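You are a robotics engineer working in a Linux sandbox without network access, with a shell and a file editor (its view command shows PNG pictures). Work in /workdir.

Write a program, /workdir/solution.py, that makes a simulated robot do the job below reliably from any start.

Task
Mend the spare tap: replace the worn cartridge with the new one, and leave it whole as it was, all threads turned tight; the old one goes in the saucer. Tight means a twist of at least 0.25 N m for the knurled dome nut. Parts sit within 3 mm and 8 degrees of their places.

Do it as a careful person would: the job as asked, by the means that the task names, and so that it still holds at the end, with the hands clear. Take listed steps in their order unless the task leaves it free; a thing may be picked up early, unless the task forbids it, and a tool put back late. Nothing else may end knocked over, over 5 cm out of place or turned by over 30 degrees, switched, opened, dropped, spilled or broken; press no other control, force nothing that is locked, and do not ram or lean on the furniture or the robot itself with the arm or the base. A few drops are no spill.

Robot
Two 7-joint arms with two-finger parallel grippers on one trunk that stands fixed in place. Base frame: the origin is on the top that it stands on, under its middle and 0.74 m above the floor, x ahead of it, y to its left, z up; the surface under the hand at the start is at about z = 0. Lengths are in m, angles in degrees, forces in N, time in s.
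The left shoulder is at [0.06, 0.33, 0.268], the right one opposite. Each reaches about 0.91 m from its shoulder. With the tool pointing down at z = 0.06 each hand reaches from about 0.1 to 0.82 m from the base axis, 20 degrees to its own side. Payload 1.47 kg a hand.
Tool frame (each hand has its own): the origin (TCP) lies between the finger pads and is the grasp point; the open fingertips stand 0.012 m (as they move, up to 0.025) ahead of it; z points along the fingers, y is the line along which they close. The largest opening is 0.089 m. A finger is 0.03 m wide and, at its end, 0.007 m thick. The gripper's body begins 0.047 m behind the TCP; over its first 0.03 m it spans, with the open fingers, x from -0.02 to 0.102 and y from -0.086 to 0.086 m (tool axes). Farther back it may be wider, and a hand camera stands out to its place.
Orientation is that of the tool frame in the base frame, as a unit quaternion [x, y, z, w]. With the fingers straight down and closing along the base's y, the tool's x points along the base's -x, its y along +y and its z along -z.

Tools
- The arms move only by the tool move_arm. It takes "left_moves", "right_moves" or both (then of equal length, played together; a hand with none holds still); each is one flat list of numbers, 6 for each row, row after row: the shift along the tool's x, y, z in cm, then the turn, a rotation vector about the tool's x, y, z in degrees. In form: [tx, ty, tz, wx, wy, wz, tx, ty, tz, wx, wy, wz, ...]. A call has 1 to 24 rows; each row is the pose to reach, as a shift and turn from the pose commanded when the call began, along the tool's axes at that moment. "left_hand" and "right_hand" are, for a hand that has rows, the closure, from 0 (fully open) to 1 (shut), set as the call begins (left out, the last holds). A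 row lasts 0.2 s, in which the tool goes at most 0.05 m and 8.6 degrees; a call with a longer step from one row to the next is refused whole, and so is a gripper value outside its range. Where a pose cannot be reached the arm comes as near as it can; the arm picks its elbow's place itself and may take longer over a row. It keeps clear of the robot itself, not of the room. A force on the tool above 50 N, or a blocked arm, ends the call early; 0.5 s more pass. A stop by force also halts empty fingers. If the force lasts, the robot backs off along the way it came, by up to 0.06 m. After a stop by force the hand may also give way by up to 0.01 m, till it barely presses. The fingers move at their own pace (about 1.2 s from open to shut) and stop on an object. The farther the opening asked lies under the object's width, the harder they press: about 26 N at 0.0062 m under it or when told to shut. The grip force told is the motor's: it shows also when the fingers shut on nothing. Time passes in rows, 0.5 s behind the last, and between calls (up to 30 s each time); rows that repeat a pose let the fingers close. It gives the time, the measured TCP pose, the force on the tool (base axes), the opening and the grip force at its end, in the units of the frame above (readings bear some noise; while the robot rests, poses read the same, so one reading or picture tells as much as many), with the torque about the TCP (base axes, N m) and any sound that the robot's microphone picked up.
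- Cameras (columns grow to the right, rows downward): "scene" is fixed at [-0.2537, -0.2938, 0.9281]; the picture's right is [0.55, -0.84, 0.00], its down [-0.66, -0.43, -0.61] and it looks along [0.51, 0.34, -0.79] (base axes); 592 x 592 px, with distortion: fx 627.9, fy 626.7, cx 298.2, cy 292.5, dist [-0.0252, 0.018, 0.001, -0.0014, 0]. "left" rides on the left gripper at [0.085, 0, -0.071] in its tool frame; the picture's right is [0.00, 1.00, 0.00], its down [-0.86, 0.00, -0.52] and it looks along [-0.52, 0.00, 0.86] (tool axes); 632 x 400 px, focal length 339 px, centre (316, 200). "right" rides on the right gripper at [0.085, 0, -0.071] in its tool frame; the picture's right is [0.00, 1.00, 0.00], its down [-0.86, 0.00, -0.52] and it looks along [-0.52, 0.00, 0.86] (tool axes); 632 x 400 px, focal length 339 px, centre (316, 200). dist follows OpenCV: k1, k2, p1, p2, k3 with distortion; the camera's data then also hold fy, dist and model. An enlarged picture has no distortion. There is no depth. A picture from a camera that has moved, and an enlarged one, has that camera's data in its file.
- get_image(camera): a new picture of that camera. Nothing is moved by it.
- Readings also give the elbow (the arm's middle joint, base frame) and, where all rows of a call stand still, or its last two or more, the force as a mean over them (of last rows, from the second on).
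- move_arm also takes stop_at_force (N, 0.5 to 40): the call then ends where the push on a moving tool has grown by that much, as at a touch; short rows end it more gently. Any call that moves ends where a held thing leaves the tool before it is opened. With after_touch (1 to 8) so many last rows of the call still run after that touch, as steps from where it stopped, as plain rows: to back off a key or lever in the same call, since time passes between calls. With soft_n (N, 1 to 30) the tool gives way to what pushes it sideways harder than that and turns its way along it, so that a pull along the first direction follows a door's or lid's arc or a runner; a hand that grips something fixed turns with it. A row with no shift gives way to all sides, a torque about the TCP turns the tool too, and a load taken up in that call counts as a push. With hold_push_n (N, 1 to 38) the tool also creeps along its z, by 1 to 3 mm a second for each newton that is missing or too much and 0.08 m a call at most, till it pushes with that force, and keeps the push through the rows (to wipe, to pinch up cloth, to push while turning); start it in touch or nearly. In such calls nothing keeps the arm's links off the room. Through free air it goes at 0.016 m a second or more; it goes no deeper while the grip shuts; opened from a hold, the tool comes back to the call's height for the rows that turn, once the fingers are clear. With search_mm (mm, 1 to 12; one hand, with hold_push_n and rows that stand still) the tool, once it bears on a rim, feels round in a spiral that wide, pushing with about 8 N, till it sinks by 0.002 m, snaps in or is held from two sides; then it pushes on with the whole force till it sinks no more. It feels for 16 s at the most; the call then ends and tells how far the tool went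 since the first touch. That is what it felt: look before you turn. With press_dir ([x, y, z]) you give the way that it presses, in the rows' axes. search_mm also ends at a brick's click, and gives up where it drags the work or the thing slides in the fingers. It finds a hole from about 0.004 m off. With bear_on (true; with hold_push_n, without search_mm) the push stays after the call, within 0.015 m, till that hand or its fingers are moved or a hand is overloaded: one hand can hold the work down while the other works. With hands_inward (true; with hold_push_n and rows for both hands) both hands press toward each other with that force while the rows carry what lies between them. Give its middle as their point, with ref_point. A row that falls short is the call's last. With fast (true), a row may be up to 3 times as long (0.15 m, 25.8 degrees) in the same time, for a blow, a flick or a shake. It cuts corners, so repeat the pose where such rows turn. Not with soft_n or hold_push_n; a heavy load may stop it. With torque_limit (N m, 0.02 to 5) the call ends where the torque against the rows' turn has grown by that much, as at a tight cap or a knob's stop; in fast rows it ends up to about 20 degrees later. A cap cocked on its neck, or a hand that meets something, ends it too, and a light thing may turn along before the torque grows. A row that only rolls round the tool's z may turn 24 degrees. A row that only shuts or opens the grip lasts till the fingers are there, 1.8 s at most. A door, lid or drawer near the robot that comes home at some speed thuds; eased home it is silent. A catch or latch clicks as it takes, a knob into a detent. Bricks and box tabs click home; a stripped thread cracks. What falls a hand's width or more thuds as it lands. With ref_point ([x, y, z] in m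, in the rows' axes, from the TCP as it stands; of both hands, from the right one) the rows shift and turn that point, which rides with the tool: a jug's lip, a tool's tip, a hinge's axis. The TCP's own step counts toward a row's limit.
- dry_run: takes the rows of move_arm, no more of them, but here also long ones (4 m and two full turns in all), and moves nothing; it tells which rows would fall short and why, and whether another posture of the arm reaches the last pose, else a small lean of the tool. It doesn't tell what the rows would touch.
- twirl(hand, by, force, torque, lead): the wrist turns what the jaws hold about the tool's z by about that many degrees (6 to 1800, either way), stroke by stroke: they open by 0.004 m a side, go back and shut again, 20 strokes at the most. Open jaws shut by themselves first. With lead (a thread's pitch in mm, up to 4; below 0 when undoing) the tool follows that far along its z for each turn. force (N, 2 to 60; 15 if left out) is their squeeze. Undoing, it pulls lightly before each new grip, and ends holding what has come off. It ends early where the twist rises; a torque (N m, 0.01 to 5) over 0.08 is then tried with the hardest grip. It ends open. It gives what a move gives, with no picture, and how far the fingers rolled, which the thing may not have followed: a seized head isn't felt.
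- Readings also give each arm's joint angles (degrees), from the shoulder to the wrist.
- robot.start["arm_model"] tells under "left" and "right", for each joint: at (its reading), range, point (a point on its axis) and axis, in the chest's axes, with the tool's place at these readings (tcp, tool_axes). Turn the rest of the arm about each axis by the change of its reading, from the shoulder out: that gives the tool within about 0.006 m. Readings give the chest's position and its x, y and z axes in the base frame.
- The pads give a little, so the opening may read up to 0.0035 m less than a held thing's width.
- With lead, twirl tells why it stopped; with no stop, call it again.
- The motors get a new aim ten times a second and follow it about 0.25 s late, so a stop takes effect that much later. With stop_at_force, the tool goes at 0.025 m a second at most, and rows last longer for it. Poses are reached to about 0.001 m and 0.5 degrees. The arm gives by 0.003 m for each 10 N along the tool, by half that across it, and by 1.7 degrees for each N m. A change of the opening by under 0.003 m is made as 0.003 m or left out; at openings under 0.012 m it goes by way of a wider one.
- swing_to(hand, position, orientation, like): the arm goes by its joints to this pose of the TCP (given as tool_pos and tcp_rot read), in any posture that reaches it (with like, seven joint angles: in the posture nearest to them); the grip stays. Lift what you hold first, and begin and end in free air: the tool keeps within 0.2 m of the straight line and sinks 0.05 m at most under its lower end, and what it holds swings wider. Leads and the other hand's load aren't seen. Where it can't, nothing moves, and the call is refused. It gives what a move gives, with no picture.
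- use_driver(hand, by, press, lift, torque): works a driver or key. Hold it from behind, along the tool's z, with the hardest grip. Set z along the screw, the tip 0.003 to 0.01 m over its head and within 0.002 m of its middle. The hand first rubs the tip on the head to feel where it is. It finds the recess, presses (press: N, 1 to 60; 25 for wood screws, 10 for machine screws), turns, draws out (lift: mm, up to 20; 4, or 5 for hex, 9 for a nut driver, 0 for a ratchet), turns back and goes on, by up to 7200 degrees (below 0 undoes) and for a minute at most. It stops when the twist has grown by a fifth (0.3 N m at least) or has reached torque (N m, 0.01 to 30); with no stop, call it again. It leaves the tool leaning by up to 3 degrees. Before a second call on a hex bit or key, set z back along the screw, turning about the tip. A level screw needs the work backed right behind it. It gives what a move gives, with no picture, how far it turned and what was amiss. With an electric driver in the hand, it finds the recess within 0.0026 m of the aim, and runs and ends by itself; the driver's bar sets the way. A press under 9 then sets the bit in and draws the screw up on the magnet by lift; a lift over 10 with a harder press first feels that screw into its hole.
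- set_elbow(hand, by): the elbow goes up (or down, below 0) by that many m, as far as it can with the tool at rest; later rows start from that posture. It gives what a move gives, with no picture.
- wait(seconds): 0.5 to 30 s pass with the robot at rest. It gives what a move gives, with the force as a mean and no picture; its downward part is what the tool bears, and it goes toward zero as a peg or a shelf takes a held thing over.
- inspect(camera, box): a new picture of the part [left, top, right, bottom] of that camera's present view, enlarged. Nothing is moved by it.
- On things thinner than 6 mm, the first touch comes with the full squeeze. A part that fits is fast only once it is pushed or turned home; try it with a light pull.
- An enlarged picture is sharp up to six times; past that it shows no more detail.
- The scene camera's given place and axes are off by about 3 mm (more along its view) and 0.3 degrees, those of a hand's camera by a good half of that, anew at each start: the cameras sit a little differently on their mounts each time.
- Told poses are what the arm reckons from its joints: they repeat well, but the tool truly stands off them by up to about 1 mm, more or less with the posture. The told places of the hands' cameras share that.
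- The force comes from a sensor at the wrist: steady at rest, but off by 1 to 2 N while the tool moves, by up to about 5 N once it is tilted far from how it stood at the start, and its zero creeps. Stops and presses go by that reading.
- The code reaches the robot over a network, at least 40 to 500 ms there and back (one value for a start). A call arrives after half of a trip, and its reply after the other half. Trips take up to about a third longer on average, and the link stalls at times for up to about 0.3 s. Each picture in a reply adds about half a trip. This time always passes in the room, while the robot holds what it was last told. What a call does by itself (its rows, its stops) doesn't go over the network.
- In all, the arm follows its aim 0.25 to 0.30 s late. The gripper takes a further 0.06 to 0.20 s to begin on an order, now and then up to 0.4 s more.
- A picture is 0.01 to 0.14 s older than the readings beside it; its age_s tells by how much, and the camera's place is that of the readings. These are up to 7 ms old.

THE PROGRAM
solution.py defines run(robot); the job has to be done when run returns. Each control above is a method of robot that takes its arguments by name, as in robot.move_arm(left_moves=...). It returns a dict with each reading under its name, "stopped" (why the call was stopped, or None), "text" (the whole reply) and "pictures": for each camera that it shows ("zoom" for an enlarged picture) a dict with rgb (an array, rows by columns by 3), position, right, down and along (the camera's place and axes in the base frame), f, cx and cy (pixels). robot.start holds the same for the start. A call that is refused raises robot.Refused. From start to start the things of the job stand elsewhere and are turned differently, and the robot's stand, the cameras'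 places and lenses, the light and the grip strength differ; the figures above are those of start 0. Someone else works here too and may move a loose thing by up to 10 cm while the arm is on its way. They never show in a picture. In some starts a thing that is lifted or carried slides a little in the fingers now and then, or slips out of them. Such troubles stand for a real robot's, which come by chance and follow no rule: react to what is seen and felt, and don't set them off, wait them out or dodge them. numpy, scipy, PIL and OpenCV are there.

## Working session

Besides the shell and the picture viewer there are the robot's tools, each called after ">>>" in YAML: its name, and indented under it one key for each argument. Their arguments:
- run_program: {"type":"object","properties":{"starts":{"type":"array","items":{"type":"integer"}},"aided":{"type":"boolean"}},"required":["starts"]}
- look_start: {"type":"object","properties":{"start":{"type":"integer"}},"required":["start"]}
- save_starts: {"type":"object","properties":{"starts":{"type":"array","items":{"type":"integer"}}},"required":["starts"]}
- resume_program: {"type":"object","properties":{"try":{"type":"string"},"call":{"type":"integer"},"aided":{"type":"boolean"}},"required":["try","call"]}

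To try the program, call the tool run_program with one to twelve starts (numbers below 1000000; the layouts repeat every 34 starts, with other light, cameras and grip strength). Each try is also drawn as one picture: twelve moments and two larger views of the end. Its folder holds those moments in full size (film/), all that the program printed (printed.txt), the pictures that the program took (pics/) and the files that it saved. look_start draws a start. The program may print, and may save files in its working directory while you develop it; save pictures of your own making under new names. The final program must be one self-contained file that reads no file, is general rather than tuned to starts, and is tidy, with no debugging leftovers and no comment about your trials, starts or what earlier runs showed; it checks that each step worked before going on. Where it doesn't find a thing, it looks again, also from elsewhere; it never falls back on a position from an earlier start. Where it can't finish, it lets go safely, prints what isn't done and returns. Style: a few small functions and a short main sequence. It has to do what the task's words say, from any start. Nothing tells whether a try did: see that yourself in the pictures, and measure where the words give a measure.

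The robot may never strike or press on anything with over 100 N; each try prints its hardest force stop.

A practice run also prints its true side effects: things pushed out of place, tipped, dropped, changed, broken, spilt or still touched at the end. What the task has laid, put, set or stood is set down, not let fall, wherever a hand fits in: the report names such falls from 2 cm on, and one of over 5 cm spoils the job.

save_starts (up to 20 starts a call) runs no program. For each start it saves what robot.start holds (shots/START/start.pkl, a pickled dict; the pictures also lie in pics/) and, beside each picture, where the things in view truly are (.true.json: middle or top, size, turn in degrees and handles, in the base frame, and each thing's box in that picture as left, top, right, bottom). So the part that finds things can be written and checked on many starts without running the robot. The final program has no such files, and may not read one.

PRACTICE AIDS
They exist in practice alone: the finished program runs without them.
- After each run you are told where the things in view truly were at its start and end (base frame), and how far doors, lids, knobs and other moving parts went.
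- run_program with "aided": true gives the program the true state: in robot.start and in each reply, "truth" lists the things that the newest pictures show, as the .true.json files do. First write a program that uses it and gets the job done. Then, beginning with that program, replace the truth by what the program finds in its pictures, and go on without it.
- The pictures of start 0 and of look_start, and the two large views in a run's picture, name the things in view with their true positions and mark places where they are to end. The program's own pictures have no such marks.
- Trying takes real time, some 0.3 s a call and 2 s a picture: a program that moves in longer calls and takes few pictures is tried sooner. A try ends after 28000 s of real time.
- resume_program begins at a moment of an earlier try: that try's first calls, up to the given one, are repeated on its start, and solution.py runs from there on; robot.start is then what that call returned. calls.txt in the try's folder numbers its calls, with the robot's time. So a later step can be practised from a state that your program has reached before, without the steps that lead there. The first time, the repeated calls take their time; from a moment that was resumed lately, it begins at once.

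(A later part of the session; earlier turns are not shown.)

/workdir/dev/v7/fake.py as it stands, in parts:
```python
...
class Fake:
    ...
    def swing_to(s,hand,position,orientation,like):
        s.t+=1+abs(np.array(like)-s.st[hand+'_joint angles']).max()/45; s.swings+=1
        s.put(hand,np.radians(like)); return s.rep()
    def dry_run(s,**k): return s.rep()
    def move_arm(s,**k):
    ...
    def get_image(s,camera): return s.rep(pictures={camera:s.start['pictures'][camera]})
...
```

```bash
cd /workdir && cat dev/job.py
```

```text
# ---------------------------------------------------------------- handling

def on_tap(place):
    return place[2, 3] > 0.085


def headroom(name, place):
    """How high above its place a part is carried in and out."""
    return PARTS[name].draw + 0.02 if on_tap(place) else CARRY


def effort(arm, grips, width, places):
    """For each grip, the cost of the best posture at one of the places."""
    goals = [place @ grip for grip in grips for place in places]
    return arm.postures(goals, width + PLAY, seeds=12, alone=True)[1].reshape(len(grips), -1).min(1)


def lowest(pose, balls):
    return (apply(pose, balls[:, :3])[:, 2] - balls[:, 3]).min()


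def ways_down(name, grip, width):
    """Costs and attitudes in which a part so held can be set down and comes to rest, the most upright first."""
    part, hand, ways = PARTS[name], np.vstack([hand_balls(width), hand_balls(width + PLAY)]), []
    for axis, lean in [("y", lean) for lean in range(-35, 80, 5)] + [("x", lean) for lean in range(-60, 61, 5) if lean]:
        pose = part.set_on(np.zeros(3), DOWN @ turn(axis, lean) @ inv(grip))
        tilt = tilt_of(pose)
        rest = 0 if tilt < part.topple else 90 if 68 < tilt < 100 else 180 if tilt > 150 else None
        if rest is not None and lowest(pose @ grip, hand) > -0.004 and (name != "handle" or abs(pose[2, 0]) < 0.3):
            ways.append((0.5 * rest + 0.3 * abs(tilt - rest) + 0.005 * lean ** 2, pose))
    return sorted(ways, key=lambda way: way[0])


def rough_grips(name, place, width):
    """Grips on a part, however it lies, at its holds of that width; they cost more the less they hold and set right."""
    part, grips, costs = PARTS[name], [], []
    ajar, shut = hand_balls(width + PLAY), hand_balls(width)
    floor, skin = min(part.foot(place)[2], 0.126), part.edges[::3, 0]
    shifts = [frame((x, 0, -z)) for z in np.arange(0.01, 0.03, 0.003) for x in np.arange(-0.016, 0.017, 0.004)]

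    def purchase(grip):
        """How much of the hold lies between the pads."""
        x, y, z = (points := apply(inv(grip), skin)).T
        under_finger = (abs(x) < 0.018) & (abs(abs(y) - width / 2 - 0.014) < 0.012) & (z < 0.027)
        if under_finger.any() or gaps(points[None], 0, ajar)[0] < 0.002 or lowest(place @ grip, shut) < floor + 0.002:
            return 0
        x, _, z = apply(inv(grip) @ hold, np.linspace((0, 0, -0.01), (0, 0, 0.01), 11)).T
        return ((abs(x) < 0.013) & (z < 0.019)).mean() - 0.5 * abs(x.mean()) - 0.5 * abs(z.mean() - 0.012)

    for hold in part.holds[width]:
        if abs((place @ hold)[2, 1]) < (0.2 if width > 0.02 else 0.6):
            down = np.degrees(np.arctan2(*-(place @ hold)[2, [0, 2]]))
            for lean in range(-30, 70, 15):
                grip = max((hold @ turn("y", down + lean) @ shift for shift in shifts), key=purchase)
                if purchase(grip) > 0.3:
                    righting = min((cost for cost, _ in ways_down(name, grip, width)), default=100)
                    grips.append(grip)
                    costs.append(20 * (1 - purchase(grip)) + min(righting, 100) + 60 * (width == part.length))
    return grips, np.array(costs)


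def best_grips(arm, name, rough=False, targets=None):
    """The least cost of gripping the part and having it at one of the targets, and the width and grips for that."""
    part, place, found = PARTS[name], arm.bench.places[name], [(np.inf, 0, [])]
    arm.bench.wanted = name
    for width in part.holds if rough else [part.width]:
        grips, costs = rough_grips(name, place, width) if rough else (part.grips, 0)
        if grips:
            costs += effort(arm, grips, width, [place]) + RANDOM.uniform(0, 2 * rough + arm.bench.tries, len(grips))
            if targets:
                costs += np.minimum(effort(arm, grips, width, targets), 50)
            found.append((costs.min(), width, [grip for grip, cost in zip(grips, costs) if cost <= costs.min() + 1.5]))
    return min(found, key=lambda choice: choice[0])


def take_hold(arm, name, rough=False, targets=None):
    """Hover over the part, see where it is now, and shut the jaws on it."""
    bench = arm.bench
    for _ in range(5):
        place = planned = bench.places[name]
        _, width, grips = best_grips(arm, name, rough, targets)
        if not grips:
            raise Blocked(f"the {arm.side} hand has no grip on the {name}")
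        arm.jaws(width + PLAY)
        grip = grips[arm.approach([place @ grip for grip in grips], width + PLAY)]
        if not on_tap(place):
            place = measure(bench, arm.side, bench.picture(arm.side), name, place)
            if place is None:
                raise bench.lose(name)
        shift, spin = step_between(planned, place)
        there = norm(shift) < 0.012 and norm(spin) < 15
        bench.places[name] = place = planned if there and tilt_of(planned) > 1 else place
        if there:
            break
    else:
        raise Trouble(f"the {name} was never found twice in one place")
    goal = place @ grip
    arm.move(goal @ up(-0.05), stop_at_force=12 if rough else None)
    if arm.move(goal, stop_at_force=8)["stopped"] and norm(arm.pose[:3, 3] - goal[:3, 3]) > 0.005 * rough:
        raise bench.lose(name)
    arm.jaws(0)
    arm.holds, arm.grip, arm.width, arm.rough = name, inv(bench.places.pop(name)) @ arm.pose, width, rough
    check_hold(arm)


def release(arm):
    """Note that the part has left the hand, about where the hand is; its name."""
    name, arm.holds = arm.holds, None
    arm.bench.places[name] = arm.pose @ inv(arm.grip)
    return name


def check_hold(arm):
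    if abs(arm["opening"] - arm.width) > 0.0045:
        raise arm.bench.lose(release(arm))


def rises_to(arm, height):
    arm.move(up(height - arm.pose[2, 3]) @ arm.pose, step=0.005, stop_at_force=20)
    check_hold(arm)
    return arm.pose[2, 3] > height - 0.01


def lift(arm):
    """Draw the part up, straight and slowly, till it is free; from under an overhang, back out with it first."""
    name, start, place = arm.holds, arm.pose, arm.pose @ inv(arm.grip)
    height = start[2, 3] + headroom(name, place)
    free = rises_to(arm, height)
    if not free and not on_tap(place):
        arm.move(start @ up(-RISE), step=0.005, stop_at_force=20)
        free = rises_to(arm, height)
    if not free:
        arm.move(start, stop_at_force=8)
        let_go(arm, place)
        arm.bench.lose(name)
        raise Trouble(f"the {name} does not come up")


def carry_over(arm, places):
    """Bring the held part over one of the places, and return that one."""
    above = up(headroom(arm.holds, places[0]))
    try:
        return places[arm.approach([place @ arm.grip for place in places], arm.width + PLAY, above)]
    finally:
        check_hold(arm)


def feel_down(arm, place, start):
    """Lower the held part toward the place till it touches; how far above the place it then is."""
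    goal = place @ arm.grip
    arm.settle(up(headroom(arm.holds, place)) @ goal)
    touched = (arm.move(up(start) @ goal, stop_at_force=6)["stopped"]
               or arm.move(up(-0.018 if arm.rough else -0.008) @ goal, step=0.0015, stop_at_force=3)["stopped"])
    check_hold(arm)
    return arm.pose[2, 3] - goal[2, 3] if touched else -np.inf


def let_go(arm, place):
    arm.bench.places[release(arm)] = place
    arm.jaws(arm.width + PLAY)
    arm.move(arm.pose @ up(-RISE))


def set_down(arm, place, within=0.025):
    """Lower the part that hovers over the place, and let go if it meets the surface there."""
    if not -0.02 < feel_down(arm, place, 0.008) < within:
        arm.move(up(CARRY) @ place @ arm.grip)
        return False
    let_go(arm, place)
    return True


def places_aside(arm):
    """Sets of places on free spots for the held part: the more upright and the easier to reach, the sooner."""
    bench, name = arm.bench, arm.holds
    spots = list(islice(bench.free_spots(bench.arms if bench.tries else [arm]), 12))
    ways = ways_down(name, arm.grip, arm.width)
    for _, attitude in ways[:3] + ways[3::4]:
        choices = [[frame(spot) @ turn("z", yaw) @ attitude for yaw in range(0, 360, 30)] for spot, _ in spots]
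        choices = [[place for place in places if bench.has_room(name, place)] for places in choices]
        costs = [effort(arm, [arm.grip], arm.width, places)[0] - 40 * merit if places else np.inf
                 for places, (_, merit) in zip(choices, spots)]
        yield from (choices[k] for k in cheapest(costs, 2))


def put_aside(arm):
    """Set the held part on a free spot of the bench, as upright as the grip allows; failing that, straight below."""
    bench, name = arm.bench, arm.holds
    for places in places_aside(arm):
        with suppress(Blocked):
            if set_down(arm, carry_over(arm, places)):
                break
    else:
        arm.move(up(-arm.pose[2, 3]) @ arm.pose, step=0.004, stop_at_force=4)
        let_go(arm, arm.pose @ inv(arm.grip))
        raise bench.lose(name)
    bench.places[name] = standing(*bench.places[name][:2, 3], 0, yaw_of(bench.places[name]))
    if arm.rough:
        bench.lose(name)


def move_aside(bench, name):
    """Take the part, however it lies and with whichever arm, to a free spot."""
    arm = best_arm(bench, lambda arm: best_grips(arm, name, rough=True)[0])
    take_hold(arm, name, rough=True)
    lift(arm)
    put_aside(arm)
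    search(bench, name)


def stand_up(bench, name):
    """Stand a part that has fallen over, or into the saucer, on a free spot."""
    for _ in range(5):
        place = bench.places[name]
        if tilt_of(place) < 1 and not bench.in_saucer(PARTS[name].foot(place), 0.02):
            return
        move_aside(bench, name)
    raise Trouble(f"the {name} cannot be stood up")


def fetch(bench, name, targets=None):
    """Take the part up by its proper grip, first moving it if it stands awkwardly; the arm that holds it."""
    for _ in range(3):
        stand_up(bench, name)
        with suppress(Blocked):
            arm = best_arm(bench, lambda arm: best_grips(arm, name, targets=targets)[0] if targets else 0)
            take_hold(arm, name, targets=targets)
            lift(arm)
            return arm
        move_aside(bench, name)
    raise Trouble(f"the {name} cannot be taken")


def insert(arm, within):
    """Lower the held part into its seat and let go; where it catches on the mouth, feel round for the way in."""
    seat = carry_over(arm, [seat_of(arm.bench, arm.holds)])
    height = feel_down(arm, seat, PARTS[arm.holds].draw + 0.012)
    if height > within:
        arm.rows([[0.0] * 6] * 3, hold_push_n=10, search_mm=4, press_dir=(-arm.pose[2, :3]).tolist())
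        height = arm.pose[2, 3] - (seat @ arm.grip)[2, 3]
    if not -0.004 < height < within:
        lift(arm)
        raise Trouble(f"the {arm.holds} does not go in")
    let_go(arm, seat)


def press_on(arm, top, force):
    """Press with shut fingers on what stands on the tap; how far above `top` they met it, and whether it snapped."""
    goal = standing(*arm.bench.places["tap"][:2, 3], top + 0.025, yaw_of(arm.aim)) @ DOWN
    arm.jaws(0)
    arm.move(up(0.03) @ goal)
    arm.move(up(-0.004) @ goal, step=0.002, stop_at_force=4)
    met = arm.pose[2, 3] - goal[2, 3]
    reply = arm.rows([[0.0] * 6] * 8, hold_push_n=force)
    arm.move(up(0.06) @ goal)
    return met, "snap" in reply["text"]


def feel_axis(arm):
    """Jaws that are shut on the nut draw the tool onto the tap's axis, along the line on which they close."""
    tap, across = arm.bench.places["tap"], arm.pose[:2, 1]
    tap[:2, 3] += 0.5 * across * (across @ (arm.pose[:2, 3] - tap[:2, 3]))


def wind_back(arm, way, height):
    """Open, roll back, and shut on the nut again at that height; how far the hand can then roll that way."""
    opening = arm.width + 0.014
    arm.jaws(opening)
    low, high = arm.free_roll(opening)
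    if high - low < 30:
        raise Blocked(f"the {arm.side} hand has no room to turn the nut")
    arm.roll(high if way < 0 else low)
    arm.settle(standing(*arm.bench.places["tap"][:2, 3], height, yaw_of(arm.aim)) @ DOWN)
    arm.jaws(0)
    check_hold(arm)
    feel_axis(arm)
    return way * (high - low)


def comes_off(arm):
    """Try the nut with a light pull."""
    start, height = arm.aim, arm.pose[2, 3]
    arm.move(up(0.004) @ start, step=0.002)
    if arm.pose[2, 3] > height + 0.002:
        return True
    arm.move(start)
    return False


def unscrew(arm, turns):
    """Undo the gripped nut by at least so many turns and till it comes off, and lift it."""
    height, done = arm.aim[2, 3], 0
    while done < turns or not comes_off(arm):
        if done > 8:
            raise Trouble("the nut does not come undone")
        stroke = wind_back(arm, -1, height + PITCH * done)
        arm.roll(stroke, sink=PITCH * stroke / 360)
        feel_axis(arm)
        done -= stroke / 360
    lift(arm)


def screw_down(arm, height):
    """Turn the gripped nut down till it resists; the number of turns."""
    done = asked = 0
    while asked < 8:
        stroke = wind_back(arm, 1, height + PITCH * max(0, 3 - done))
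        before = arm.q[6]
        stopped = arm.roll(stroke, hold_push_n=4, torque_limit=0.2)["stopped"]
        done, asked = done + abs(arm.q[6] - before) / (2 * np.pi), asked + stroke / 360
        if stopped:
            return done
    raise Trouble("the nut does not take on the thread")


# ---------------------------------------------------------------- the steps

def find_the_things(bench):
    bench.places.clear()
    survey(bench)

    def cost(arm):
        nut, new = (best_grips(arm, name)[0] for name in ("nut", "new cartridge"))
        saucer = effort(arm, CARTRIDGE.grips, CARTRIDGE.width, spun(bench.places["saucer"], 90)).min()
        return 2 * nut + min(new, 15) + min(saucer, 6)

    bench.main = None
    bench.main = best_arm(bench, cost)
    calibrate(bench.main)


def take_off_the_handle(bench):
    stand_up(bench, "handle")
    if on_tap(bench.places["handle"]):
        put_aside(fetch(bench, "handle"))


def take_off_the_nut(bench):
    stand_up(bench, "nut")
    if on_tap(bench.places["nut"]):
        arm = best_arm(bench, lambda arm: 0)
        take_hold(arm, "nut")
        unscrew(arm, 2.5 * (bench.tries == 0))
        put_aside(arm)


def put_the_worn_cartridge_in_the_saucer(bench):
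    name = "worn cartridge"
    if bench.tries > 3 and bench.in_saucer(CARTRIDGE.foot(bench.places[name]), -0.01):
        return
    arm = fetch(bench, name, spun(bench.places["saucer"]))
    for _ in range(4):
        planned = bench.places["saucer"]
        place = carry_over(arm, spun(up(0.004) @ planned))
        seen = measure(bench, arm.side, bench.picture(arm.side), "saucer", planned)
        if seen is None or norm(seen[:2, 3] - planned[:2, 3]) < 0.012:
            break
        bench.places["saucer"] = seen
    if not set_down(arm, place, 0.015):
        raise bench.lose("saucer")
    confirm(arm, name)
    confirm(arm, "saucer")
    if not bench.in_saucer(CARTRIDGE.foot(bench.places[name]), -0.01):
        raise Trouble("the worn cartridge is not in the saucer")


def fit_the_new_cartridge(bench):
    name = "new cartridge"
    if not bench.tries:
        bench.lose(name)
        search(bench, name)
    if not bench.lug_seen:
        move_aside(bench, name)
    arm = fetch(bench, name, [seat_of(bench, name)])
    insert(arm, 0.009)
    met, _ = press_on(arm, STEM_TOP, 8)
    if not -0.0035 < met < 0.002:
        raise bench.lose(name)


def screw_the_nut_on_tight(bench):
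    seat = seat_of(bench, "nut")
    if norm(bench.places["nut"][:3, 3] - seat[:3, 3]) < 0.007:
        arm = best_arm(bench, lambda arm: 0)
        take_hold(arm, "nut")
        unscrew(arm, 0)
    else:
        arm = fetch(bench, "nut")
    seat = carry_over(arm, spun(seat))
    if not 0 < feel_down(arm, seat, 0.035) < 0.016:
        raise Trouble("the nut does not sit on the thread")
    turns = screw_down(arm, (seat @ arm.grip)[2, 3])
    if turns < 2.2:
        unscrew(arm, turns)
        raise Trouble("the nut stuck early")
    for _ in range(10):
        if arm["torque"][2] > TIGHT:
            return let_go(arm, seat)
        arm.roll(2.5, step=1)
    raise Trouble("the nut does not come tight")


def press_the_handle_on(bench):
    arm = fetch(bench, "handle", [seat_of(bench, "handle")])
    insert(arm, 0.011)
    if not any(press_on(arm, HUB_TOP, force)[1] for force in (26, 34)):
        raise bench.lose("handle")


def clear_hands(bench):
    """Leave both hands empty and in free air."""
    for arm in bench.arms:
        if arm.holds:
            if arm.pose[2, 3] < 0.17:
                lift(arm)
            put_aside(arm)
        elif arm.pose[2, 3] < 0.22:
            arm.jaws(max(arm["opening"] + 0.012, 0.03))
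            arm.move(arm.pose @ up(-0.06), stop_at_force=15)


def title(step):
    return step.__name__.replace("_", " ")


def attempt(step, bench):
    """Do the step; after any trouble clear the hands, find what is lost, and try again."""
    for bench.tries in range(12):
        try:
            if bench.tries:
                clear_hands(bench)
            for name in list(bench.lost):
                search(bench, name)
            step(bench)
            return True
        except (Trouble, ValueError) as trouble:
            print(f"Trying to {title(step)}: {trouble}.")
            if bench.clock() > bench.deadline:
                break
    return False


def run(robot):
    bench = Bench(robot)
    steps = [find_the_things, take_off_the_handle, take_off_the_nut, put_the_worn_cartridge_in_the_saucer,
             fit_the_new_cartridge, screw_the_nut_on_tight, press_the_handle_on]
    while steps and attempt(steps[0], bench):
        steps.pop(0)
    bench.deadline = bench.clock() + 200
    with suppress(Trouble):
        clear_hands(bench)
    print(f"Not done: {', '.join(map(title, steps))}." if steps else "The tap is mended.")
```

View /workdir/runs/044_start541/film/10_767s.png

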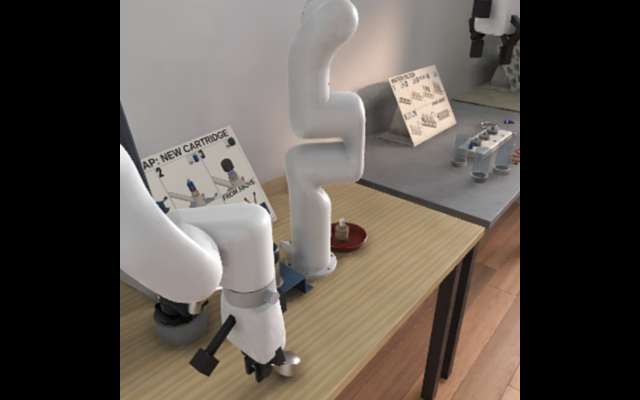

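```bash
cd /workdir && cat dev/bench.py; ls dev; cat dev/aid.py 2>/dev/null | head -80
```

```text
# ---------------------------------------------------------------- the bench

CELL = 0.01
CELLS = np.stack(np.meshgrid(np.arange(-0.3, 0.7, CELL), np.arange(-0.7, 0.8, CELL), [0.0], indexing="ij"), -1)[:, :, 0]
AREA = patch(np.array([0.2, 0.05, 0]), 0.55)
AREA = AREA[abs(AREA[:, 0] - 0.2) < 0.3]  # where the things of the job may stand


def at_cells(grid, points):
    """The map's values under the points."""
    index = np.rint((points[..., :2] - CELLS[0, 0, :2]) / CELL).astype(int).clip(0, np.array(grid.shape) - 1)
    return grid[index[..., 0], index[..., 1]]


def distance_to(cells):
    return ndimage.distance_transform_edt(~cells) * CELL


class Bench:
    """The link to the robot, and what is known of the things round it."""

    def __init__(self, robot):
        self.robot, self.state = robot, dict(robot.start)
        self.arms = [Arm(self, side) for side in ("right", "left")]
        self.deadline = self.clock() + PATIENCE
        self.tries = 0  # how often the present step has failed
        self.main = None  # the arm that works at the tap
        self.places = {}  # the pose of each part that is not in a hand
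        self.lost = {}  # for each part that has to be looked for, the point where it was last
        self.wanted = None  # the part that a hand is reaching for
        self.lug_seen = False  # whether it is known which way the new cartridge faces
        self.mounts = {camera: np.eye(4) for camera in ("scene", "left", "right")}  # corrections to the cameras' poses
        self.woods = {}  # the bench top's colour in each camera
        self.bare = np.zeros(CELLS.shape[:2], bool)  # where the top was seen bare
        self.low = self.bare.copy()  # where the top or the floor was seen
        self.open = np.zeros(CELLS.shape[:2])  # distance to anything that may be tall

    def clock(self):
        return self.state["time_s"] + time.process_time()

    def call(self, control, **arguments):
        if self.clock() > self.deadline:
            raise Trouble("the time is up")
        try:
            reply = getattr(self.robot, control)(**arguments)
        except self.robot.Refused as refusal:
            raise Blocked(f"{control} was refused: {refusal}")
        self.state.update(reply)
        return reply

    def picture(self, camera):
        data = self.call("get_image", camera=camera)["pictures"][camera]
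        ahead = (abs(CELLS[..., 0] - 0.17) < 0.12) & (abs(CELLS[..., 1]) < 0.3)
        view = Picture(data, self.mounts[camera], CELLS[self.bare | ahead], self.woods.get(camera))
        self.woods[camera] = view.wood
        return view

    def map_from(self, view):
        for seen, colour in ((self.bare, "wood"), (self.low, "warm")):
            seen |= view.sample(ndimage.binary_opening(view.masks[colour], np.ones((5, 5))), CELLS)
        self.chart()

    def zoom(self, camera, view, point, radius):
        """An enlarged picture of the surroundings of a point in the camera's present view."""
        half = np.clip(radius * view.scale(point), 33, view.size.min() / 2 - 1)
        middle = np.clip(view.project(point), half, view.size - half - 1)
        box = np.r_[middle - half, middle + half].round().astype(int).tolist()
        data = self.call("inspect", camera=camera, box=box)["pictures"]["zoom"]
        return Picture(data, self.mounts[camera], wood=view.wood)

    def lose(self, name):
        """Note that the part has to be looked for; returns the trouble that this makes for the present step."""
        self.lost[name] = PARTS[name].foot(self.places.pop(name))
        return Trouble(f"the {name} is not where it should be")

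    def things(self, without=None):
        balls = [carried(place, PARTS[name].balls) for name, place in self.places.items() if name != without]
        return np.vstack([(9, 9, 9, 0), *balls])

    def beside(self, balls):
        """How far each cell of the map lies from the balls, seen from above."""
        return (cdist(CELLS[..., :2].reshape(-1, 2), balls[:, :2]) - balls[:, 3]).min(1).reshape(self.bare.shape)

    def chart(self):
        """Whatever hides a wide patch of the top, and is not known, may be tall."""
        columns = [arm.chain.column for arm in self.arms]
        known = self.beside(np.vstack([self.things(), MAST[MAST[:, 2] < 0.12], *columns])) < 0.04
        self.open = distance_to(ndimage.binary_opening(~(self.low | known), np.ones((5, 5))))

    def room(self, centres, radii, over=None):
        """Least gap from each set of balls to the bench and what stands on it."""
        things, x, z = self.things(), centres[..., 0], centres[..., 2]
        tall = [at_cells(self.open, centres), at_cells(self.open, centres - z[..., None] * (SLANT, 0, 0)), z - TALL]
        free = [np.max(tall, 0), x + 0.26, 0.58 - x, z]
        if over is not None:
            free[-1] = z + (radii < 0.02)
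            things = self.things(self.wanted)
            things = things[(norm(things[:, :2] - over[:2], axis=1) > 0.035) | (over[2] < 0.11)]
        return np.minimum((np.min(free, 0) - radii).min(1), gaps(centres, radii, things))

    def in_saucer(self, points, margin=0.0):
        saucer = self.places.get("saucer")
        return saucer is not None and norm(points[..., :2] - saucer[:2, 3], axis=-1) < 0.06 + margin

    def floor(self, points):
        """The height of the bench top, the tap's bracket or the saucer under the points."""
        on_bracket = (abs(apply(inv(self.places["tap"]), points)[..., :2]) < (0.07, 0.044)).all(-1)
        return 0.045 * on_bracket + 0.004 * self.in_saucer(points)

    def resting(self, points):
        """Those of the points, set on the floor, where a part may have come to rest."""
        points = np.c_[points[:, :2], self.floor(points)]
        free = gaps(points[:, None] + (0, 0, 0.02), 0, self.things()) > 0
        return points[free & (at_cells(distance_to(self.low), points) < 0.06)]

    def has_room(self, name, place):
        """Whether all of the part would there be over the bare top, clear of all else."""
        balls = carried(place, PARTS[name].balls)
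        others = np.vstack([self.things(), MAST] + [arm.chain.column for arm in self.arms])
        return at_cells(self.open, balls).min() > 0.04 and gaps(balls[None, :, :3], balls[:, 3], others)[0] > 0.02

    def free_spots(self, arms):
        """Points of the bare top with room round them that the arms reach with ease, and their merit, best first."""
        edge = distance_to(ndimage.binary_opening(~self.bare, np.ones((2, 2))))
        clear = np.minimum(self.beside(np.vstack([self.things(), MAST])), self.open)
        merit = np.minimum(edge, 0.08) + np.minimum(clear, 0.12) - 0.2 * norm(CELLS - self.places["tap"][:3, 3], axis=2)
        merit += 0.3 * np.minimum(CELLS[..., 0], 0.15)
        for arm in arms:
            merit -= 0.5 * np.maximum(0, abs(norm(CELLS - arm.chain.column[0, :3], axis=2) - 0.42) - 0.15)
        merit[(edge < 0.04) | (clear < 0.06)] = -9
        while merit.max() > -9:
            spot = CELLS[np.unravel_index(merit.argmax(), merit.shape)]
            yield spot, merit.max()
            merit[norm(CELLS - spot, axis=2) < 0.06] = -9


aid.py
arm.py
base.py
bench.py
data.py
drop.py
e0.py
e1.py
edge.py
ends.py
fake.py
from472.py
head.py
job.py
kin.py
kin_old.py
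late.py
lay.py
look.py
map_000.png
meas.py
nut472.py
ov.py
ov2.py
parts.py
rest.py
see.py
show.py
slip.py
stuck.py
sub.py
t_close.py
t_ends.py
t_ends2.py
t_hover.py
t_kin.py
t_post.py
t_r2.py
t_right.py
t_route.py
t_see.py
t_survey.py
t_tap.py
t_tap2.py
t_wide.py
tri.py
tumble.py
v1
v2
v3
v4
v5
v6
v7
x1.py
# ---- dev only
import pickle, time, traceback
np.set_printoptions(precision=4, suppress=True, linewidth=200)
LOG, TEXT = [], []
TRUE_NAMES = {"handle": "tap handle", "nut": "knurled dome nut", "saucer": "scrap tray"}
def note(*a):
    TEXT.append(' '.join(str(x) for x in a))
_call = Bench.call
class Overtime(Exception): pass
T0 = [0]
def logged_call(self, control, **kw):
    if time.time() - T0[0] > 1320: raise Overtime()
    t = time.process_time()
    try:
        r = _call(self, control, **kw)
    except Blocked as e:
        LOG.append(dict(control=control, kw=kw, refused=str(e))); note(len(LOG), control, 'REFUSED', e); raise
    e = {k: v for k, v in self.state.items() if k not in ('pictures', 'arm_model')}
    e['pics'] = {c: {k: v for k, v in p.items() if k != 'rgb'} for c, p in (r.get('pictures') or {}).items()}
    e.update(control=control, kw=kw, places={k: v.copy() for k, v in self.places.items()}, tag=TAG[0],
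             holds={a.side: (a.holds, a.grip) for a in self.arms}, mounts={k: v.copy() for k, v in self.mounts.items()})
    LOG.append(e)
    SEEN.update({t['name']: t for t in r.get('truth') or []})
    side = kw.get('hand') or ('left' if 'left_moves' in kw else 'right' if 'right_moves' in kw else None)
    extra = ' | '.join(l for l in r['text'].split('\n') if l and not l.startswith(('left_', 'right_', 'chest', 'time', 'left joints', 'right joints', 'stopped in')))
    if side and control != 'dry_run':
        a = [a for a in self.arms if a.side == side][0]
        opts = {k: v for k, v in kw.items() if not k.endswith('moves') and k not in ('hand', 'position', 'orientation', 'like')}
        note(len(LOG), '%.1f' % r['time_s'], control, side[0], opts or '', 'p', a['tool_pos'], 'yaw %.1f' % yaw_of(a.pose), 'F', a['wrist_force'], 'Tz', a['torque'][2], 'o', a['opening'], 'g', a['grip_force'],
             'q', a['joint angles'].round().astype(int), ('STOP ' + str(r['stopped'])[:90]) if r['stopped'] else '', extra[:300])
    else:
        note(len(LOG), control, kw.get('camera', ''), TAG[0], extra[:260] if control == 'dry_run' else '')
    return r
Bench.call = logged_call
TAG = ['']
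_route = Arm.route
def logged_route(self, goal):
    if time.time() - T0[0] > 1320: raise Overtime()
    t = time.process_time()
    try:
        way = _route(self, goal)
    except Blocked:
        note('  route FAILED', self.side, np.degrees(self.q).round(), np.degrees(goal).round(), self.room(np.array([self.q, goal]), self.hand()).round(3).tolist(), '%.1f s' % (time.process_time() - t)); raise
    note('  route', self.side, len(way), 'legs; room', self.room(np.array([self.q, goal]), self.hand()).round(3).tolist(), '%.1f s' % (time.process_time() - t))
    return way
Arm.route = logged_route
def true_place(bench, name):
    for t in bench.state.get('truth') or []:
        if t['name'] == TRUE_NAMES.get(name, name) or t['name'] == name:
            return place_of(name, t)
def place_of(name, t):
    if name == 'saucer':
        c = t.get('top') or t['centre']; return standing(c[0], c[1], 0, 0)
    yaw = t['yaw'] + (180 if name == 'handle' else -90 if 'cartridge' in name else 0)
    off = 0.035 if name == 'handle' else 0.0015 if 'cartridge' in name else 0
    return standing(t['centre'][0], t['centre'][1], t['foot_top_z'][0], yaw) @ frame((-off, 0, 0))
def tagged(fn):
    def inner(*a, **k):
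        old = TAG[0]; TAG[0] = fn.__name__ + ':' + next((x for x in a[1:] if isinstance(x, str) and x in PARTS), '')
        note('##', TAG[0])
        try: return fn(*a, **k)
        except Trouble as e: note('## trouble', e); raise
        finally: TAG[0] = old
    inner.__name__ = fn.__name__
    return inner
for _n in 'survey calibrate take_hold lift carry_over put_aside insert move_aside stand_up fetch unscrew screw_down press_on search examine clear_hands find_the_things take_off_the_handle take_off_the_nut put_the_worn_cartridge_in_the_saucer fit_the_new_cartridge screw_the_nut_on_tight press_the_handle_on'.split():
    if _n in globals(): globals()[_n] = tagged(globals()[_n])
SEEN = {}
CENTRE = {'nut': (0, 0, .0145), 'handle': (.035, 0, .021), 'worn cartridge': (0, 0, .0325), 'new cartridge': (0.0015, 0, .0325), 'saucer': (0, 0, .012)}
def compare(name, pose):
    t = SEEN.get(TRUE_NAMES.get(name, name))
    if pose is None: return 'None true %s' % (t and (t.get('centre') or t.get('top'), t.get('tilt')),)
    out = '%s tilt %.0f yaw %.0f' % (pose[:3, 3].round(3), tilt_of(pose), yaw_of(pose))
    if t: out += ' err %s true tilt %s yaw %.0f' % (((apply(pose, CENTRE[name]) - (t.get('centre') or t['top'])) * 1000).round(1), t.get('tilt'), (yaw_of(place_of(name, t))))
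    return out
_measure = measure
def measure(bench, camera, view, name, place):
    pose = _measure(bench, camera, view, name, place); note('   measured', name, compare(name, pose)); return pose
_examine = examine
def examine(bench, name, point):
```

```bash
cd /workdir && sed -n 425,470p runs/044_start541/calls.txt | tr '\n' ';'; echo; tail -8 runs/044_start541/calls.txt; cat > solution.py <<'EOF'
def run(robot):
    print(robot.start["text"])
    print(robot.start["stopped"])
    robot.get_image(camera="scene")
    robot.get_image(camera="right")
EOF
cat dev/parts.py | sed -n 1,110p
```

```text
425 662.6 s move_arm;426 664.4 s move_arm;427 666.2 s move_arm;428 667.5 s move_arm;429 669.3 s move_arm;430 670.1 s move_arm;431 670.9 s move_arm;432 672.9 s move_arm;433 675.0 s move_arm;434 676.2 s move_arm;435 677.5 s move_arm;436 678.7 s move_arm;437 679.9 s move_arm;438 681.1 s move_arm;439 682.0 s move_arm;440 687.2 s move_arm;441 688.6 s swing_to;442 689.8 s move_arm;443 690.6 s move_arm;444 696.1 s move_arm;445 697.4 s swing_to;446 698.6 s move_arm;447 699.4 s move_arm;448 704.7 s move_arm;449 706.6 s move_arm;450 707.4 s move_arm;451 712.7 s move_arm;452 714.0 s swing_to;453 715.2 s move_arm;454 716.1 s move_arm;455 721.5 s move_arm;456 723.0 s swing_to;457 724.2 s move_arm;458 727.2 s move_arm;459 732.5 s move_arm;460 734.6 s swing_to;461 736.4 s swing_to;462 740.4 s swing_to;463 740.5 s dry_run;464 740.6 s get_image;465 740.8 s inspect;466 743.0 s move_arm;467 745.6 s move_arm;468 747.0 s move_arm;469 750.6 s move_arm;470 753.8 s swing_to;
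544 874.5 s move_arm
545 875.7 s move_arm
546 877.4 s move_arm
547 879.0 s move_arm
548 880.0 s move_arm
549 884.1 s move_arm
550 886.3 s move_arm
551 887.8 s move_arm
# ---------------------------------------------------------------- the parts
# A part's frame lies under its axis; x points along the lever, the spout or the lug.

@dataclass
class Part:
    balls: np.ndarray  # its bulk
    edges: np.ndarray  # its looks
    clarity: float  # how well its edges agree with a good picture of it
    colour: str  # at its middle
    middle: float  # the height of its middle
    rests: list  # the ways it can lie on a flat top
    seat: np.ndarray = None  # its place in the tap's frame
    width: float = 0  # between the jaws
    grips: list = ()  # poses of the tool on it as it stands upright
    draw: float = 0  # how far it has to rise from its seat to come free
    holds: dict = None  # for each width, the places where it can be held as it lies: z runs along it, y from jaw to jaw
    length: float = 0  # the width of its holds from end to end, a last resort where it has rolled against something
    topple: float = 0  # the tilt from which it surely falls back upright

    def foot(self, pose):
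        """The point under its middle, as high as its lowest point."""
        return np.r_[apply(pose, (0, 0, self.middle))[:2], apply(pose, self.edges[:, 0])[:, 2].min()]

    def set_on(self, point, attitude):
        return frame(point - self.foot(attitude)) @ attitude


def mesh(profile, sides=24, pose=np.eye(4)):
    """Short pieces of the edges of a shape turned from (radius, height): middle, run and the two faces' normals."""
    angles = (np.arange(sides) + 0.5) * 2 * np.pi / sides
    v = apply(pose, [[(radius * np.cos(a), radius * np.sin(a), z) for a in angles] for radius, z in profile])
    w = np.roll(v, -1, 1)
    n = np.cross(w[1:] - v[:-1], v[1:] - w[:-1])
    n /= norm(n, axis=2, keepdims=True)
    edges = np.vstack([np.stack([v, w, np.vstack([0 * n[:1], n]), np.vstack([n, 0 * n[:1]])], 2),
                       np.stack([v[:-1], v[1:], n, np.roll(n, 1, 1)], 2)]).reshape(-1, 4, 3)
    return np.array([(a + (b - a) * (k + 0.5) / count, (b - a) / count, one, other) for a, b, one, other in edges
                     for count in [int(np.ceil(norm(b - a) / 0.007))] for k in range(count)])


def block(pose, size):
    return mesh([(0.707, 0), (0.707, 1), (0, 1)], 4, pose @ np.diag([*size, 1]))


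def grip_at(height, yaw, lean=0):
    """The tool's pose on a part, leaning about the middle of the pads' ends."""
    return up(height - 0.015) @ turn("z", yaw) @ DOWN @ turn("y", lean) @ up(-0.017 if lean else -0.015)


def on_lever(yaws):
    """Holds on the handle's lever, near the hub and near its end."""
    return [LEVER @ up(along) @ turn("z", yaw) for along in (0.022, 0.055) for yaw in yaws]


def end_to_end(x, z):
    return [frame((x, 0, z)) @ turn("x", way) for way in (90, -90)]


UPRIGHT = np.eye(4)
DOTS = np.array([(0, 0.0034, 0.027), (0, -0.0034, 0.027)])  # the handle's red and blue dot
PITCH = 0.0015  # of the nut's thread
STEM_TOP, HUB_TOP = 0.162, 0.171  # the heights of the cartridge and the handle when they are home
LUG = (0.0195, 0.021)  # radius and height of its middle
LEVER = frame((0.021, 0, 0.024)) @ turn("y", 79)  # z runs along it
TAP = Part(
    balls=np.vstack([beads(0.026, (0, 0, 0.05), (0, 0, 0.105)), beads(0.014, (0.04, 0, 0.078), (0.175, 0, 0.125)),
                     beads(0.026, (-0.05, 0.02, 0.022), (0.05, 0.02, 0.022),
                           (0.05, -0.02, 0.022), (-0.05, -0.02, 0.022)),
                     beads(0.018, (-0.05, -0.125, 0.012), (0, -0.04, 0.012), (0.05, -0.125, 0.012))]),
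    edges=np.vstack([block(UPRIGHT, (0.184, 0.088, 0.003)), block(up(0.043), (0.14, 0.088, 0.002)),
                     mesh([(0.029, 0.046), (0.029, 0.048), (0, 0.048)]),
                     mesh([(0.021, 0.144), (0.021, 0.167), (0, 0.171)])]),
    clarity=0.6, colour="teal", middle=0.045, rests=spun(UPRIGHT, 10)[:18])
SAUCER = Part(
    balls=np.array([(*apply(pose, (0.061, 0, 0.017)), 0.006) for pose in spun(UPRIGHT, 9)]),
    edges=mesh([(0.055, 0), (0.064, 0.023), (0.061, 0.023)], 48),
    clarity=0.75, colour="red", middle=0.01, rests=[UPRIGHT])
HANDLE = Part(
    balls=np.vstack([beads(0.022, (0, 0, 0.012)), beads(0.011, (0.025, 0, 0.025), (0.085, 0, 0.036))]),
    edges=np.vstack([mesh([(0.0055, 0), (0.021, 0), (0.021, 0.021), (0.0195, 0.0235), (0, 0.027)]),
                     block(LEVER, (0.0065, 0.0155, 0.07)) * [[1], [0.5], [1], [1]]]),
    clarity=0.68, colour="pale", middle=0.013,
    rests=[pose for rest in (UPRIGHT, *(turn("y", 9) @ turn("x", roll) for roll in (100, -100)), DOWN @ turn("y", 9))
           for pose in spun(rest, 10)],
    seat=up(0.144), width=0.042, grips=[grip_at(0.024, yaw) for yaw in (0, 180)], draw=0.018,
    holds={0.042: spun(up(0.0105), 30), 0.0155: on_lever((0, 180)), 0.0065: on_lever((90, -90))}, topple=38)
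NUT = Part(
    balls=beads(0.026, (0, 0, 0.012)),
    edges=mesh([(0.022, 0), (0.0255, 0), (0.0255, 0.022), (0.024, 0.0265), (0.02, 0.029), (0.0125, 0.029)]),
    clarity=0.82, colour="dark", middle=0.014, rests=[UPRIGHT, DOWN, *spun(turn("y", 90), 15)],
    seat=up(0.114), width=0.051, grips=[grip_at(0.023, yaw) for yaw in range(0, 360, 45)], draw=0.048,
    holds={0.051: spun(up(0.011)), 0.029: end_to_end(0.012, 0.0145)}, length=0.029, topple=35)
CARTRIDGE = Part(
    balls=np.vstack([beads(0.019, (0, 0, 0.015), (0, 0, 0.03)), beads(0.008, (0, 0, 0.057))]),
    edges=np.vstack([mesh([(0, 0), (0.0172, 0), (0.0172, 0.0395), (0, 0.0395)]),
                     mesh([(0.012, 0.04), (0.012, 0.046), (0, 0.046)], 16),
                     mesh([(0.0058, 0.047), (0.0058, 0.065), (0, 0.065)], 10)]),
    clarity=0.68, colour="blue", middle=0.022, rests=[UPRIGHT, *spun(turn("y", 90), 12)],
    seat=standing(0, 0, 0.097, 90), width=0.010, draw=0.029,
    grips=[grip_at(0.073, yaw, lean) for lean in (0, 25, -25) for yaw in (0, 90, -90, 180)],
    holds={0.0355: spun(up(0.029)), 0.0105: spun(up(0.06), 90), 0.065: end_to_end(0, 0.0325)}, length=0.065, topple=24)
PARTS = {"tap": TAP, "saucer": SAUCER, "handle": HANDLE, "nut": NUT, "new cartridge": CARTRIDGE,
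         "worn cartridge": replace(CARTRIDGE, clarity=0.57, colour="pale")}
```

>>> resume_program:
  try: "runs/044_start541"
  call: 470

```text
start 541: the program ran to its end; ended at 752 s after 2 calls; force stops 4, the hardest at 50 N; side effects: tap handle is still touched; picture: runs/045_start541/film.png
truly, at the start (base frame, m): new cartridge middle [0.18, 0.292, 0.033], turned -117.0 degrees; knurled dome nut middle [0.08, 0.17, 0.128], turned 90.0 degrees; tap handle middle [0.08, 0.135, 0.165], turned 90.0 degrees; scrap tray top [0.06, 0.46, 0.004], turned 90.0 degrees
truly, at the end (base frame, m): new cartridge middle [0.081, 0.17, 0.129], turned 93.0 degrees; knurled dome nut middle [0.08, 0.17, 0.128], turned -78.0 degrees; tap handle middle [0.22, 0.126, 0.08], turned 127.0 degrees; worn cartridge middle [0.056, 0.458, 0.037], turned -107.0 degrees; scrap tray top [0.06, 0.46, 0.004], turned 90.0 degrees; saucer middle [0.06, 0.46, 0.012], turned 90.0 degrees
time_s: 751.2
left_tool_pos: [0.2804, 0.7106, 0.4772]
left_tcp_rot: [0.866, 0.501, 0.001, 0.0]
left_wrist_force: [0.1, -0.3, 0.6]
left_torque: [0.02, 0.0, 0.0]
left_opening: 0.0884
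left_grip_force: 0.1
left_joint angles: [-132.4, -0.5, 72.0, 75.3, 0.5, 104.7, -0.2]
left_elbow: [0.0869, 0.3741, 0.561]
right_tool_pos: [0.2401, 0.0982, 0.1221]
right_tcp_rot: [0.894, -0.449, 0.001, 0.0]
right_wrist_force: [0.0, 0.4, -0.4]
right_torque: [-0.12, -0.05, 0.0]
right_opening: 0.0158
right_grip_force: 28.1
right_joint angles: [65.4, 7.2, 1.9, 127.0, -0.5, 45.8, 120.8]
right_elbow: [0.0959, -0.2481, 0.5521]
chest position: [0.0, 0.0001, 0.268]
chest axes: [[1.0, 0.0, 0.0], [0.0, 1.0, 0.0], [0.0, 0.0, 1.0]]
stops so far: 4, the hardest at 50 N
None
```

>>> resume_program:
  try: "runs/044_start541"
  call: 441

```text
start 541: the program ran to its end; ended at 688 s after 2 calls; force stops 1, the hardest at 50 N; side effects: tap dome is still touched; picture: runs/046_start541/film.png
truly, at the start (base frame, m): new cartridge middle [0.18, 0.292, 0.033], turned -117.0 degrees; knurled dome nut middle [0.08, 0.17, 0.128], turned 90.0 degrees; tap handle middle [0.08, 0.135, 0.165], turned 90.0 degrees; scrap tray top [0.06, 0.46, 0.004], turned 90.0 degrees
truly, at the end (base frame, m): new cartridge middle [0.081, 0.17, 0.129], turned 93.0 degrees; knurled dome nut middle [0.08, 0.17, 0.128], turned -84.0 degrees; tap handle middle [0.159, 0.158, 0.021], turned 133.0 degrees; worn cartridge middle [0.056, 0.458, 0.037], turned -107.0 degrees; scrap tray top [0.06, 0.46, 0.004], turned 90.0 degrees; leaflet middle [-0.221, 0.203, 0.133], turned 98.0 degrees; saucer middle [0.06, 0.46, 0.012], turned 90.0 degrees
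time_s: 687.8
left_tool_pos: [0.2806, 0.7104, 0.4772]
left_tcp_rot: [0.866, 0.501, 0.002, 0.0]
left_wrist_force: [0.1, -0.3, 0.9]
left_torque: [0.04, 0.0, 0.0]
left_opening: 0.0884
left_grip_force: 0.1
left_joint angles: [-132.5, -0.5, 72.1, 75.3, 0.6, 104.7, -0.2]
left_elbow: [0.0879, 0.3741, 0.561]
right_tool_pos: [0.0807, 0.1682, 0.1473]
right_tcp_rot: [0.515, 0.857, 0.006, -0.003]
right_wrist_force: [0.8, 1.8, 0.9]
right_torque: [0.0, 0.0, -0.12]
right_opening: 0.0508
right_grip_force: 28.1
right_joint angles: [73.5, 10.6, 14.7, 118.5, -3.5, 50.6, -27.9]
right_elbow: [0.0769, -0.2271, 0.5471]
chest position: [0.0, 0.0001, 0.268]
chest axes: [[1.0, 0.0, 0.0], [0.0, 1.0, 0.0], [0.0, 0.0, 1.0]]
stops so far: 1, the hardest at 50 N
stopped (right hand): the force on the tool passed its limit at 50 N (the readings are from after the stop); the commanded pose is now the measured one
stopped (right hand): the force on the tool passed its limit at 50 N (the readings are from after the stop); the commanded pose is now the measured one
```

```bash
cd /workdir && cp dev/v7/solution.py solution.py && cat dev/head.py dev/kin.py
```

```text
"""Mend the spare tap.

Handle, nut and worn cartridge come off in turn; the worn cartridge goes into the saucer; the new one goes in with
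its lug in the slot; the nut is screwed down tight and the handle pressed home. Every part is found by matching a
model of its edges to the pictures, and every step is checked by grip, touch, sound or sight. A part that slips
or has been moved is looked for, stood up and taken again. The main sequence is `run`, at the end.
"""
import time
from contextlib import suppress
from dataclasses import dataclass, replace
from itertools import islice

import cv2
import numpy as np
from numpy.linalg import inv, norm
from scipy import ndimage
from scipy.optimize import least_squares
from scipy.sparse.csgraph import dijkstra
from scipy.spatial.distance import cdist
from scipy.spatial.transform import Rotation as Rot

WIDE = 0.089  # the gripper's largest opening
RISE = 0.085  # how far back from a grip the hand hovers
CARRY = 0.075  # the height at which a part passes over any other that stands on the bench
PLAY = 0.018  # how much wider than a part the jaws open
TALL, SLANT = 0.28, 0.4  # the leaflet's height, and how it leans back; assumed for whatever else stands on the bench
PARKED = np.radians([-150, 0, 90, 75, 0, 105, 0])  # the posture of an arm that keeps out of the way
TIGHT = 0.36  # the twist to which the nut is turned: 0.25 N m and a margin for the sensor's error
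PATIENCE = 2400  # seconds of moving and computing after which the job is given up
RANDOM = np.random.default_rng(0)


class Trouble(Exception):
    """A step did not work out."""


class Blocked(Trouble):
    """An arm has no way to where it should go."""


# ---------------------------------------------------------------- geometry

def frame(position=(0, 0, 0), axes=np.eye(3)):
    pose = np.eye(4)
    pose[:3, :3], pose[:3, 3] = axes, position
    return pose


def turn(axis, degrees):
    return frame(axes=Rot.from_euler(axis, degrees, degrees=True).as_matrix())


def up(height):
    return frame((0, 0, height))


def standing(x, y, z, yaw):
    return frame((x, y, z)) @ turn("z", yaw)


def spun(pose, step=45):
    """The pose turned about the vertical through its origin, all the way round."""
    return [frame(pose[:3, 3], turn("z", yaw)[:3, :3] @ pose[:3, :3]) for yaw in range(0, 360, step)]


def tilt_of(pose):
    return np.degrees(np.arccos(np.clip(pose[2, 2], -1, 1)))


def yaw_of(pose):
    return np.degrees(np.arctan2(pose[1, 0], pose[0, 0]))


def apply(pose, points):
    return np.asarray(points) @ pose[:3, :3].T + pose[:3, 3]


def step_between(start, end):
    """Shift (m) and rotation vector (degrees) from one pose to the other, in the first one's axes."""
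    step = inv(start) @ end
    return step[:3, 3], Rot.from_matrix(step[:3, :3]).as_rotvec(degrees=True)


def cheapest(costs, count):
    """The indices of so many of the least finite costs."""
    return np.argsort(costs)[:min(count, np.isfinite(costs).sum())]


def beads(radius, *points):
    """Balls (x, y, z, r) that fill a tube through the points."""
    out = []
    for a, b in zip(points, points[1:] or points):
        a, b = np.array(a, float), np.array(b, float)
        out += list(np.linspace(a, b, 1 + int(np.ceil(norm(b - a) / (0.9 * radius)))))
    return np.c_[np.array(out), np.full(len(out), radius)]


def carried(pose, balls):
    return np.c_[apply(pose, balls[:, :3]), balls[:, 3]]


def gaps(centres, radii, balls):
    """Least gap between each set of balls (n, k, 3) and the other balls."""
    between = cdist(centres.reshape(-1, 3), balls[:, :3]) - balls[:, 3]
    return (between.min(1).reshape(centres.shape[:2]) - radii).min(1)


def hand_balls(opening):
    """The gripper and its camera in the tool frame."""
    tip, y = 0.025 - 0.013 * (opening / WIDE) ** 2, opening / 2
    balls = [beads(0.038, (0, -0.02, -0.087), (0, 0.02, -0.087)), beads(0.044, (0, 0, -0.13)),
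             beads(0.02, (-0.04, 0, -0.11)), beads(0.022, (0.083, 0, -0.071), (0.05, 0, -0.11))]
    for s in (-1, 1):
        balls += [beads(0.02, (0, s * (y + 0.022), -0.052)), beads(0.015, (0, s * (y + 0.008), tip - 0.035)),
                  beads(0.007, (-0.009, s * (y + 0.003), tip - 0.007), (0.009, s * (y + 0.003), tip - 0.007))]
    return np.vstack(balls)


DOWN = turn("x", 180)
CAMERA = frame((0.085, 0, -0.071)) @ turn("y", -31)  # in the tool frame; z is its line of sight
MAST = np.vstack([beads(0.02, (0, 0, 0.11), (-0.17, 0, 0.74)), beads(0.07, (-0.13, 0, 0.82)),
                  beads(0.048, (0, 0, 0), (0, 0, 0.06)),
                  beads(0.012, (-0.1, 0.013, 0.1), (0.068, 0.013, 0.1), (0.068, -0.013, 0.1), (-0.1, -0.013, 0.1))])


class Chain:
    """One arm's kinematics and outline, for many postures at once."""

    def __init__(self, model, chest):
        self.at = np.radians(model["at"])
        self.low, self.high = np.radians(model["range"]).T
        self.point, self.axis = np.array(model["point"]) + chest, np.array(model["axis"])
        self.axis /= norm(self.axis, axis=1, keepdims=True)
        self.tool = frame(np.array(model["tcp"]) + chest, Rot.from_matrix(np.array(model["tool_axes"]).T).as_matrix())
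        shoulder, top, elbow, wrist = self.point[1:5]
        side = self.axis[[1, 3, 5]] * self.axis[0, 2]
        upper = (top - shoulder) / norm(top - shoulder)
        fore = self.axis[4] * np.sign(self.axis[4] @ (wrist - elbow))
        housing, neck, root = shoulder + 0.085 * side[0], shoulder + 0.11 * upper, wrist - 0.255 * fore
        links = [beads(0.048, shoulder, housing), beads(0.046, housing + 0.05 * upper, housing + 0.11 * upper, neck),
                 beads(0.046, neck, top - 0.08 * upper, elbow, elbow - 0.085 * side[1]),
                 beads(0.043, elbow - 0.085 * side[1], root - 0.07 * side[1], root),
                 beads(0.04, root, wrist - 0.12 * fore, wrist - 0.06 * side[2], wrist),
                 beads(0.04, wrist, *apply(self.tool, [(0, 0, -0.247), (0, 0, -0.17)]))]
        self.balls = np.vstack(links)
        self.link = np.repeat(range(6), [len(balls) for balls in links])
        self.column = beads(0.052, shoulder * (1, 1, 0), shoulder - (0, 0, 0.05))

    def frames(self, q):
        """How each link has moved, (n, 7, 4, 4)."""
        step = np.tile(np.eye(4), (len(q), 7, 1, 1))
        turns = Rot.from_rotvec(((q - self.at)[..., None] * self.axis).reshape(-1, 3))
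        step[..., :3, :3] = turns.as_matrix().reshape(-1, 7, 3, 3)
        step[..., :3, 3] = self.point - np.einsum("nkij,kj->nki", step[..., :3, :3], self.point)
        for k in range(1, 7):
            step[:, k] = step[:, k - 1] @ step[:, k]
        return step

    def poses(self, q):
        return self.frames(q)[:, 6] @ self.tool

    def solve(self, goals, q, steps=30):
        """Postures near the seeds q for the goal poses, and which of them got there."""
        for _ in range(steps):
            f = self.frames(q)
            now = f[:, 6] @ self.tool
            spin = Rot.from_matrix(goals[..., :3, :3] @ now[:, :3, :3].transpose(0, 2, 1)).as_rotvec()
            error = np.c_[goals[..., :3, 3] - now[:, :3, 3], 0.2 * spin]
            axes = np.einsum("nkij,kj->nki", f[..., :3, :3], self.axis)
            points = np.einsum("nkij,kj->nki", f[..., :3, :3], self.point) + f[..., :3, 3]
            jac = np.concatenate([np.cross(axes, now[:, None, :3, 3] - points), 0.2 * axes], 2)
            dq = (jac @ np.linalg.solve(jac.transpose(0, 2, 1) @ jac + 2e-4 * np.eye(6), error[..., None]))[..., 0]
            q = np.clip(q + dq / np.maximum(1, abs(dq).max(1, keepdims=True) / 0.5), self.low, self.high)
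        return q, norm(error, axis=1) < 0.001

    def slack(self, q):
        """Degrees left to the nearest joint limit."""
        return np.degrees(np.minimum(q - self.low, self.high - q).min(-1))

    def outline(self, q, hand):
        """Centres (n, k, 3), radii and link numbers of the balls of the arm and of `hand`."""
        balls = np.vstack([self.balls, carried(self.tool, hand)])
        link = np.r_[self.link, np.full(len(hand), 6)]
        f = self.frames(q)[:, link]
        return np.einsum("nkij,kj->nki", f[..., :3, :3], balls[:, :3]) + f[..., :3, 3], balls[:, 3], link
```

```bash
cd /workdir && cat > solution.py <<'EOF'
import numpy as np
from scipy.spatial.transform import Rotation as Rot
def show(tag, r):
    print(tag, r["time_s"], r["right_tool_pos"], r["right_opening"], r["right_joint angles"], r["right_wrist_force"], r["stopped"], [l for l in r["text"].split("\n") if not l.startswith(("left_", "right_", "chest", "time"))])
def run(robot):
    show("open", robot.move_arm(right_moves=[0.0] * 6, right_hand=1 - 0.069 / 0.089))
    print(robot.dry_run(right_moves=[0, 0, -8.5, 0, 0, 0])["text"])
    r = robot.move_arm(right_moves=np.linspace([0, 0, -1.7, 0, 0, 0], [0, 0, -8.5, 0, 0, 0], 5).ravel().tolist())
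    show("rows", r)
    p = np.array(r["right_tool_pos"])
    if p[2] < 0.2:
        r = robot.swing_to(hand="right", position=(p + (0, 0, 0.04)).tolist(), orientation=list(r["right_tcp_rot"]), like=list(r["right_joint angles"]))
        show("swing", r)
        r = robot.move_arm(right_moves=np.linspace([0, 0, -1.5, 0, 0, 0], [0, 0, -4.5, 0, 0, 0], 3).ravel().tolist())
        show("rows", r)
EOF
```

```text
(no output)
```

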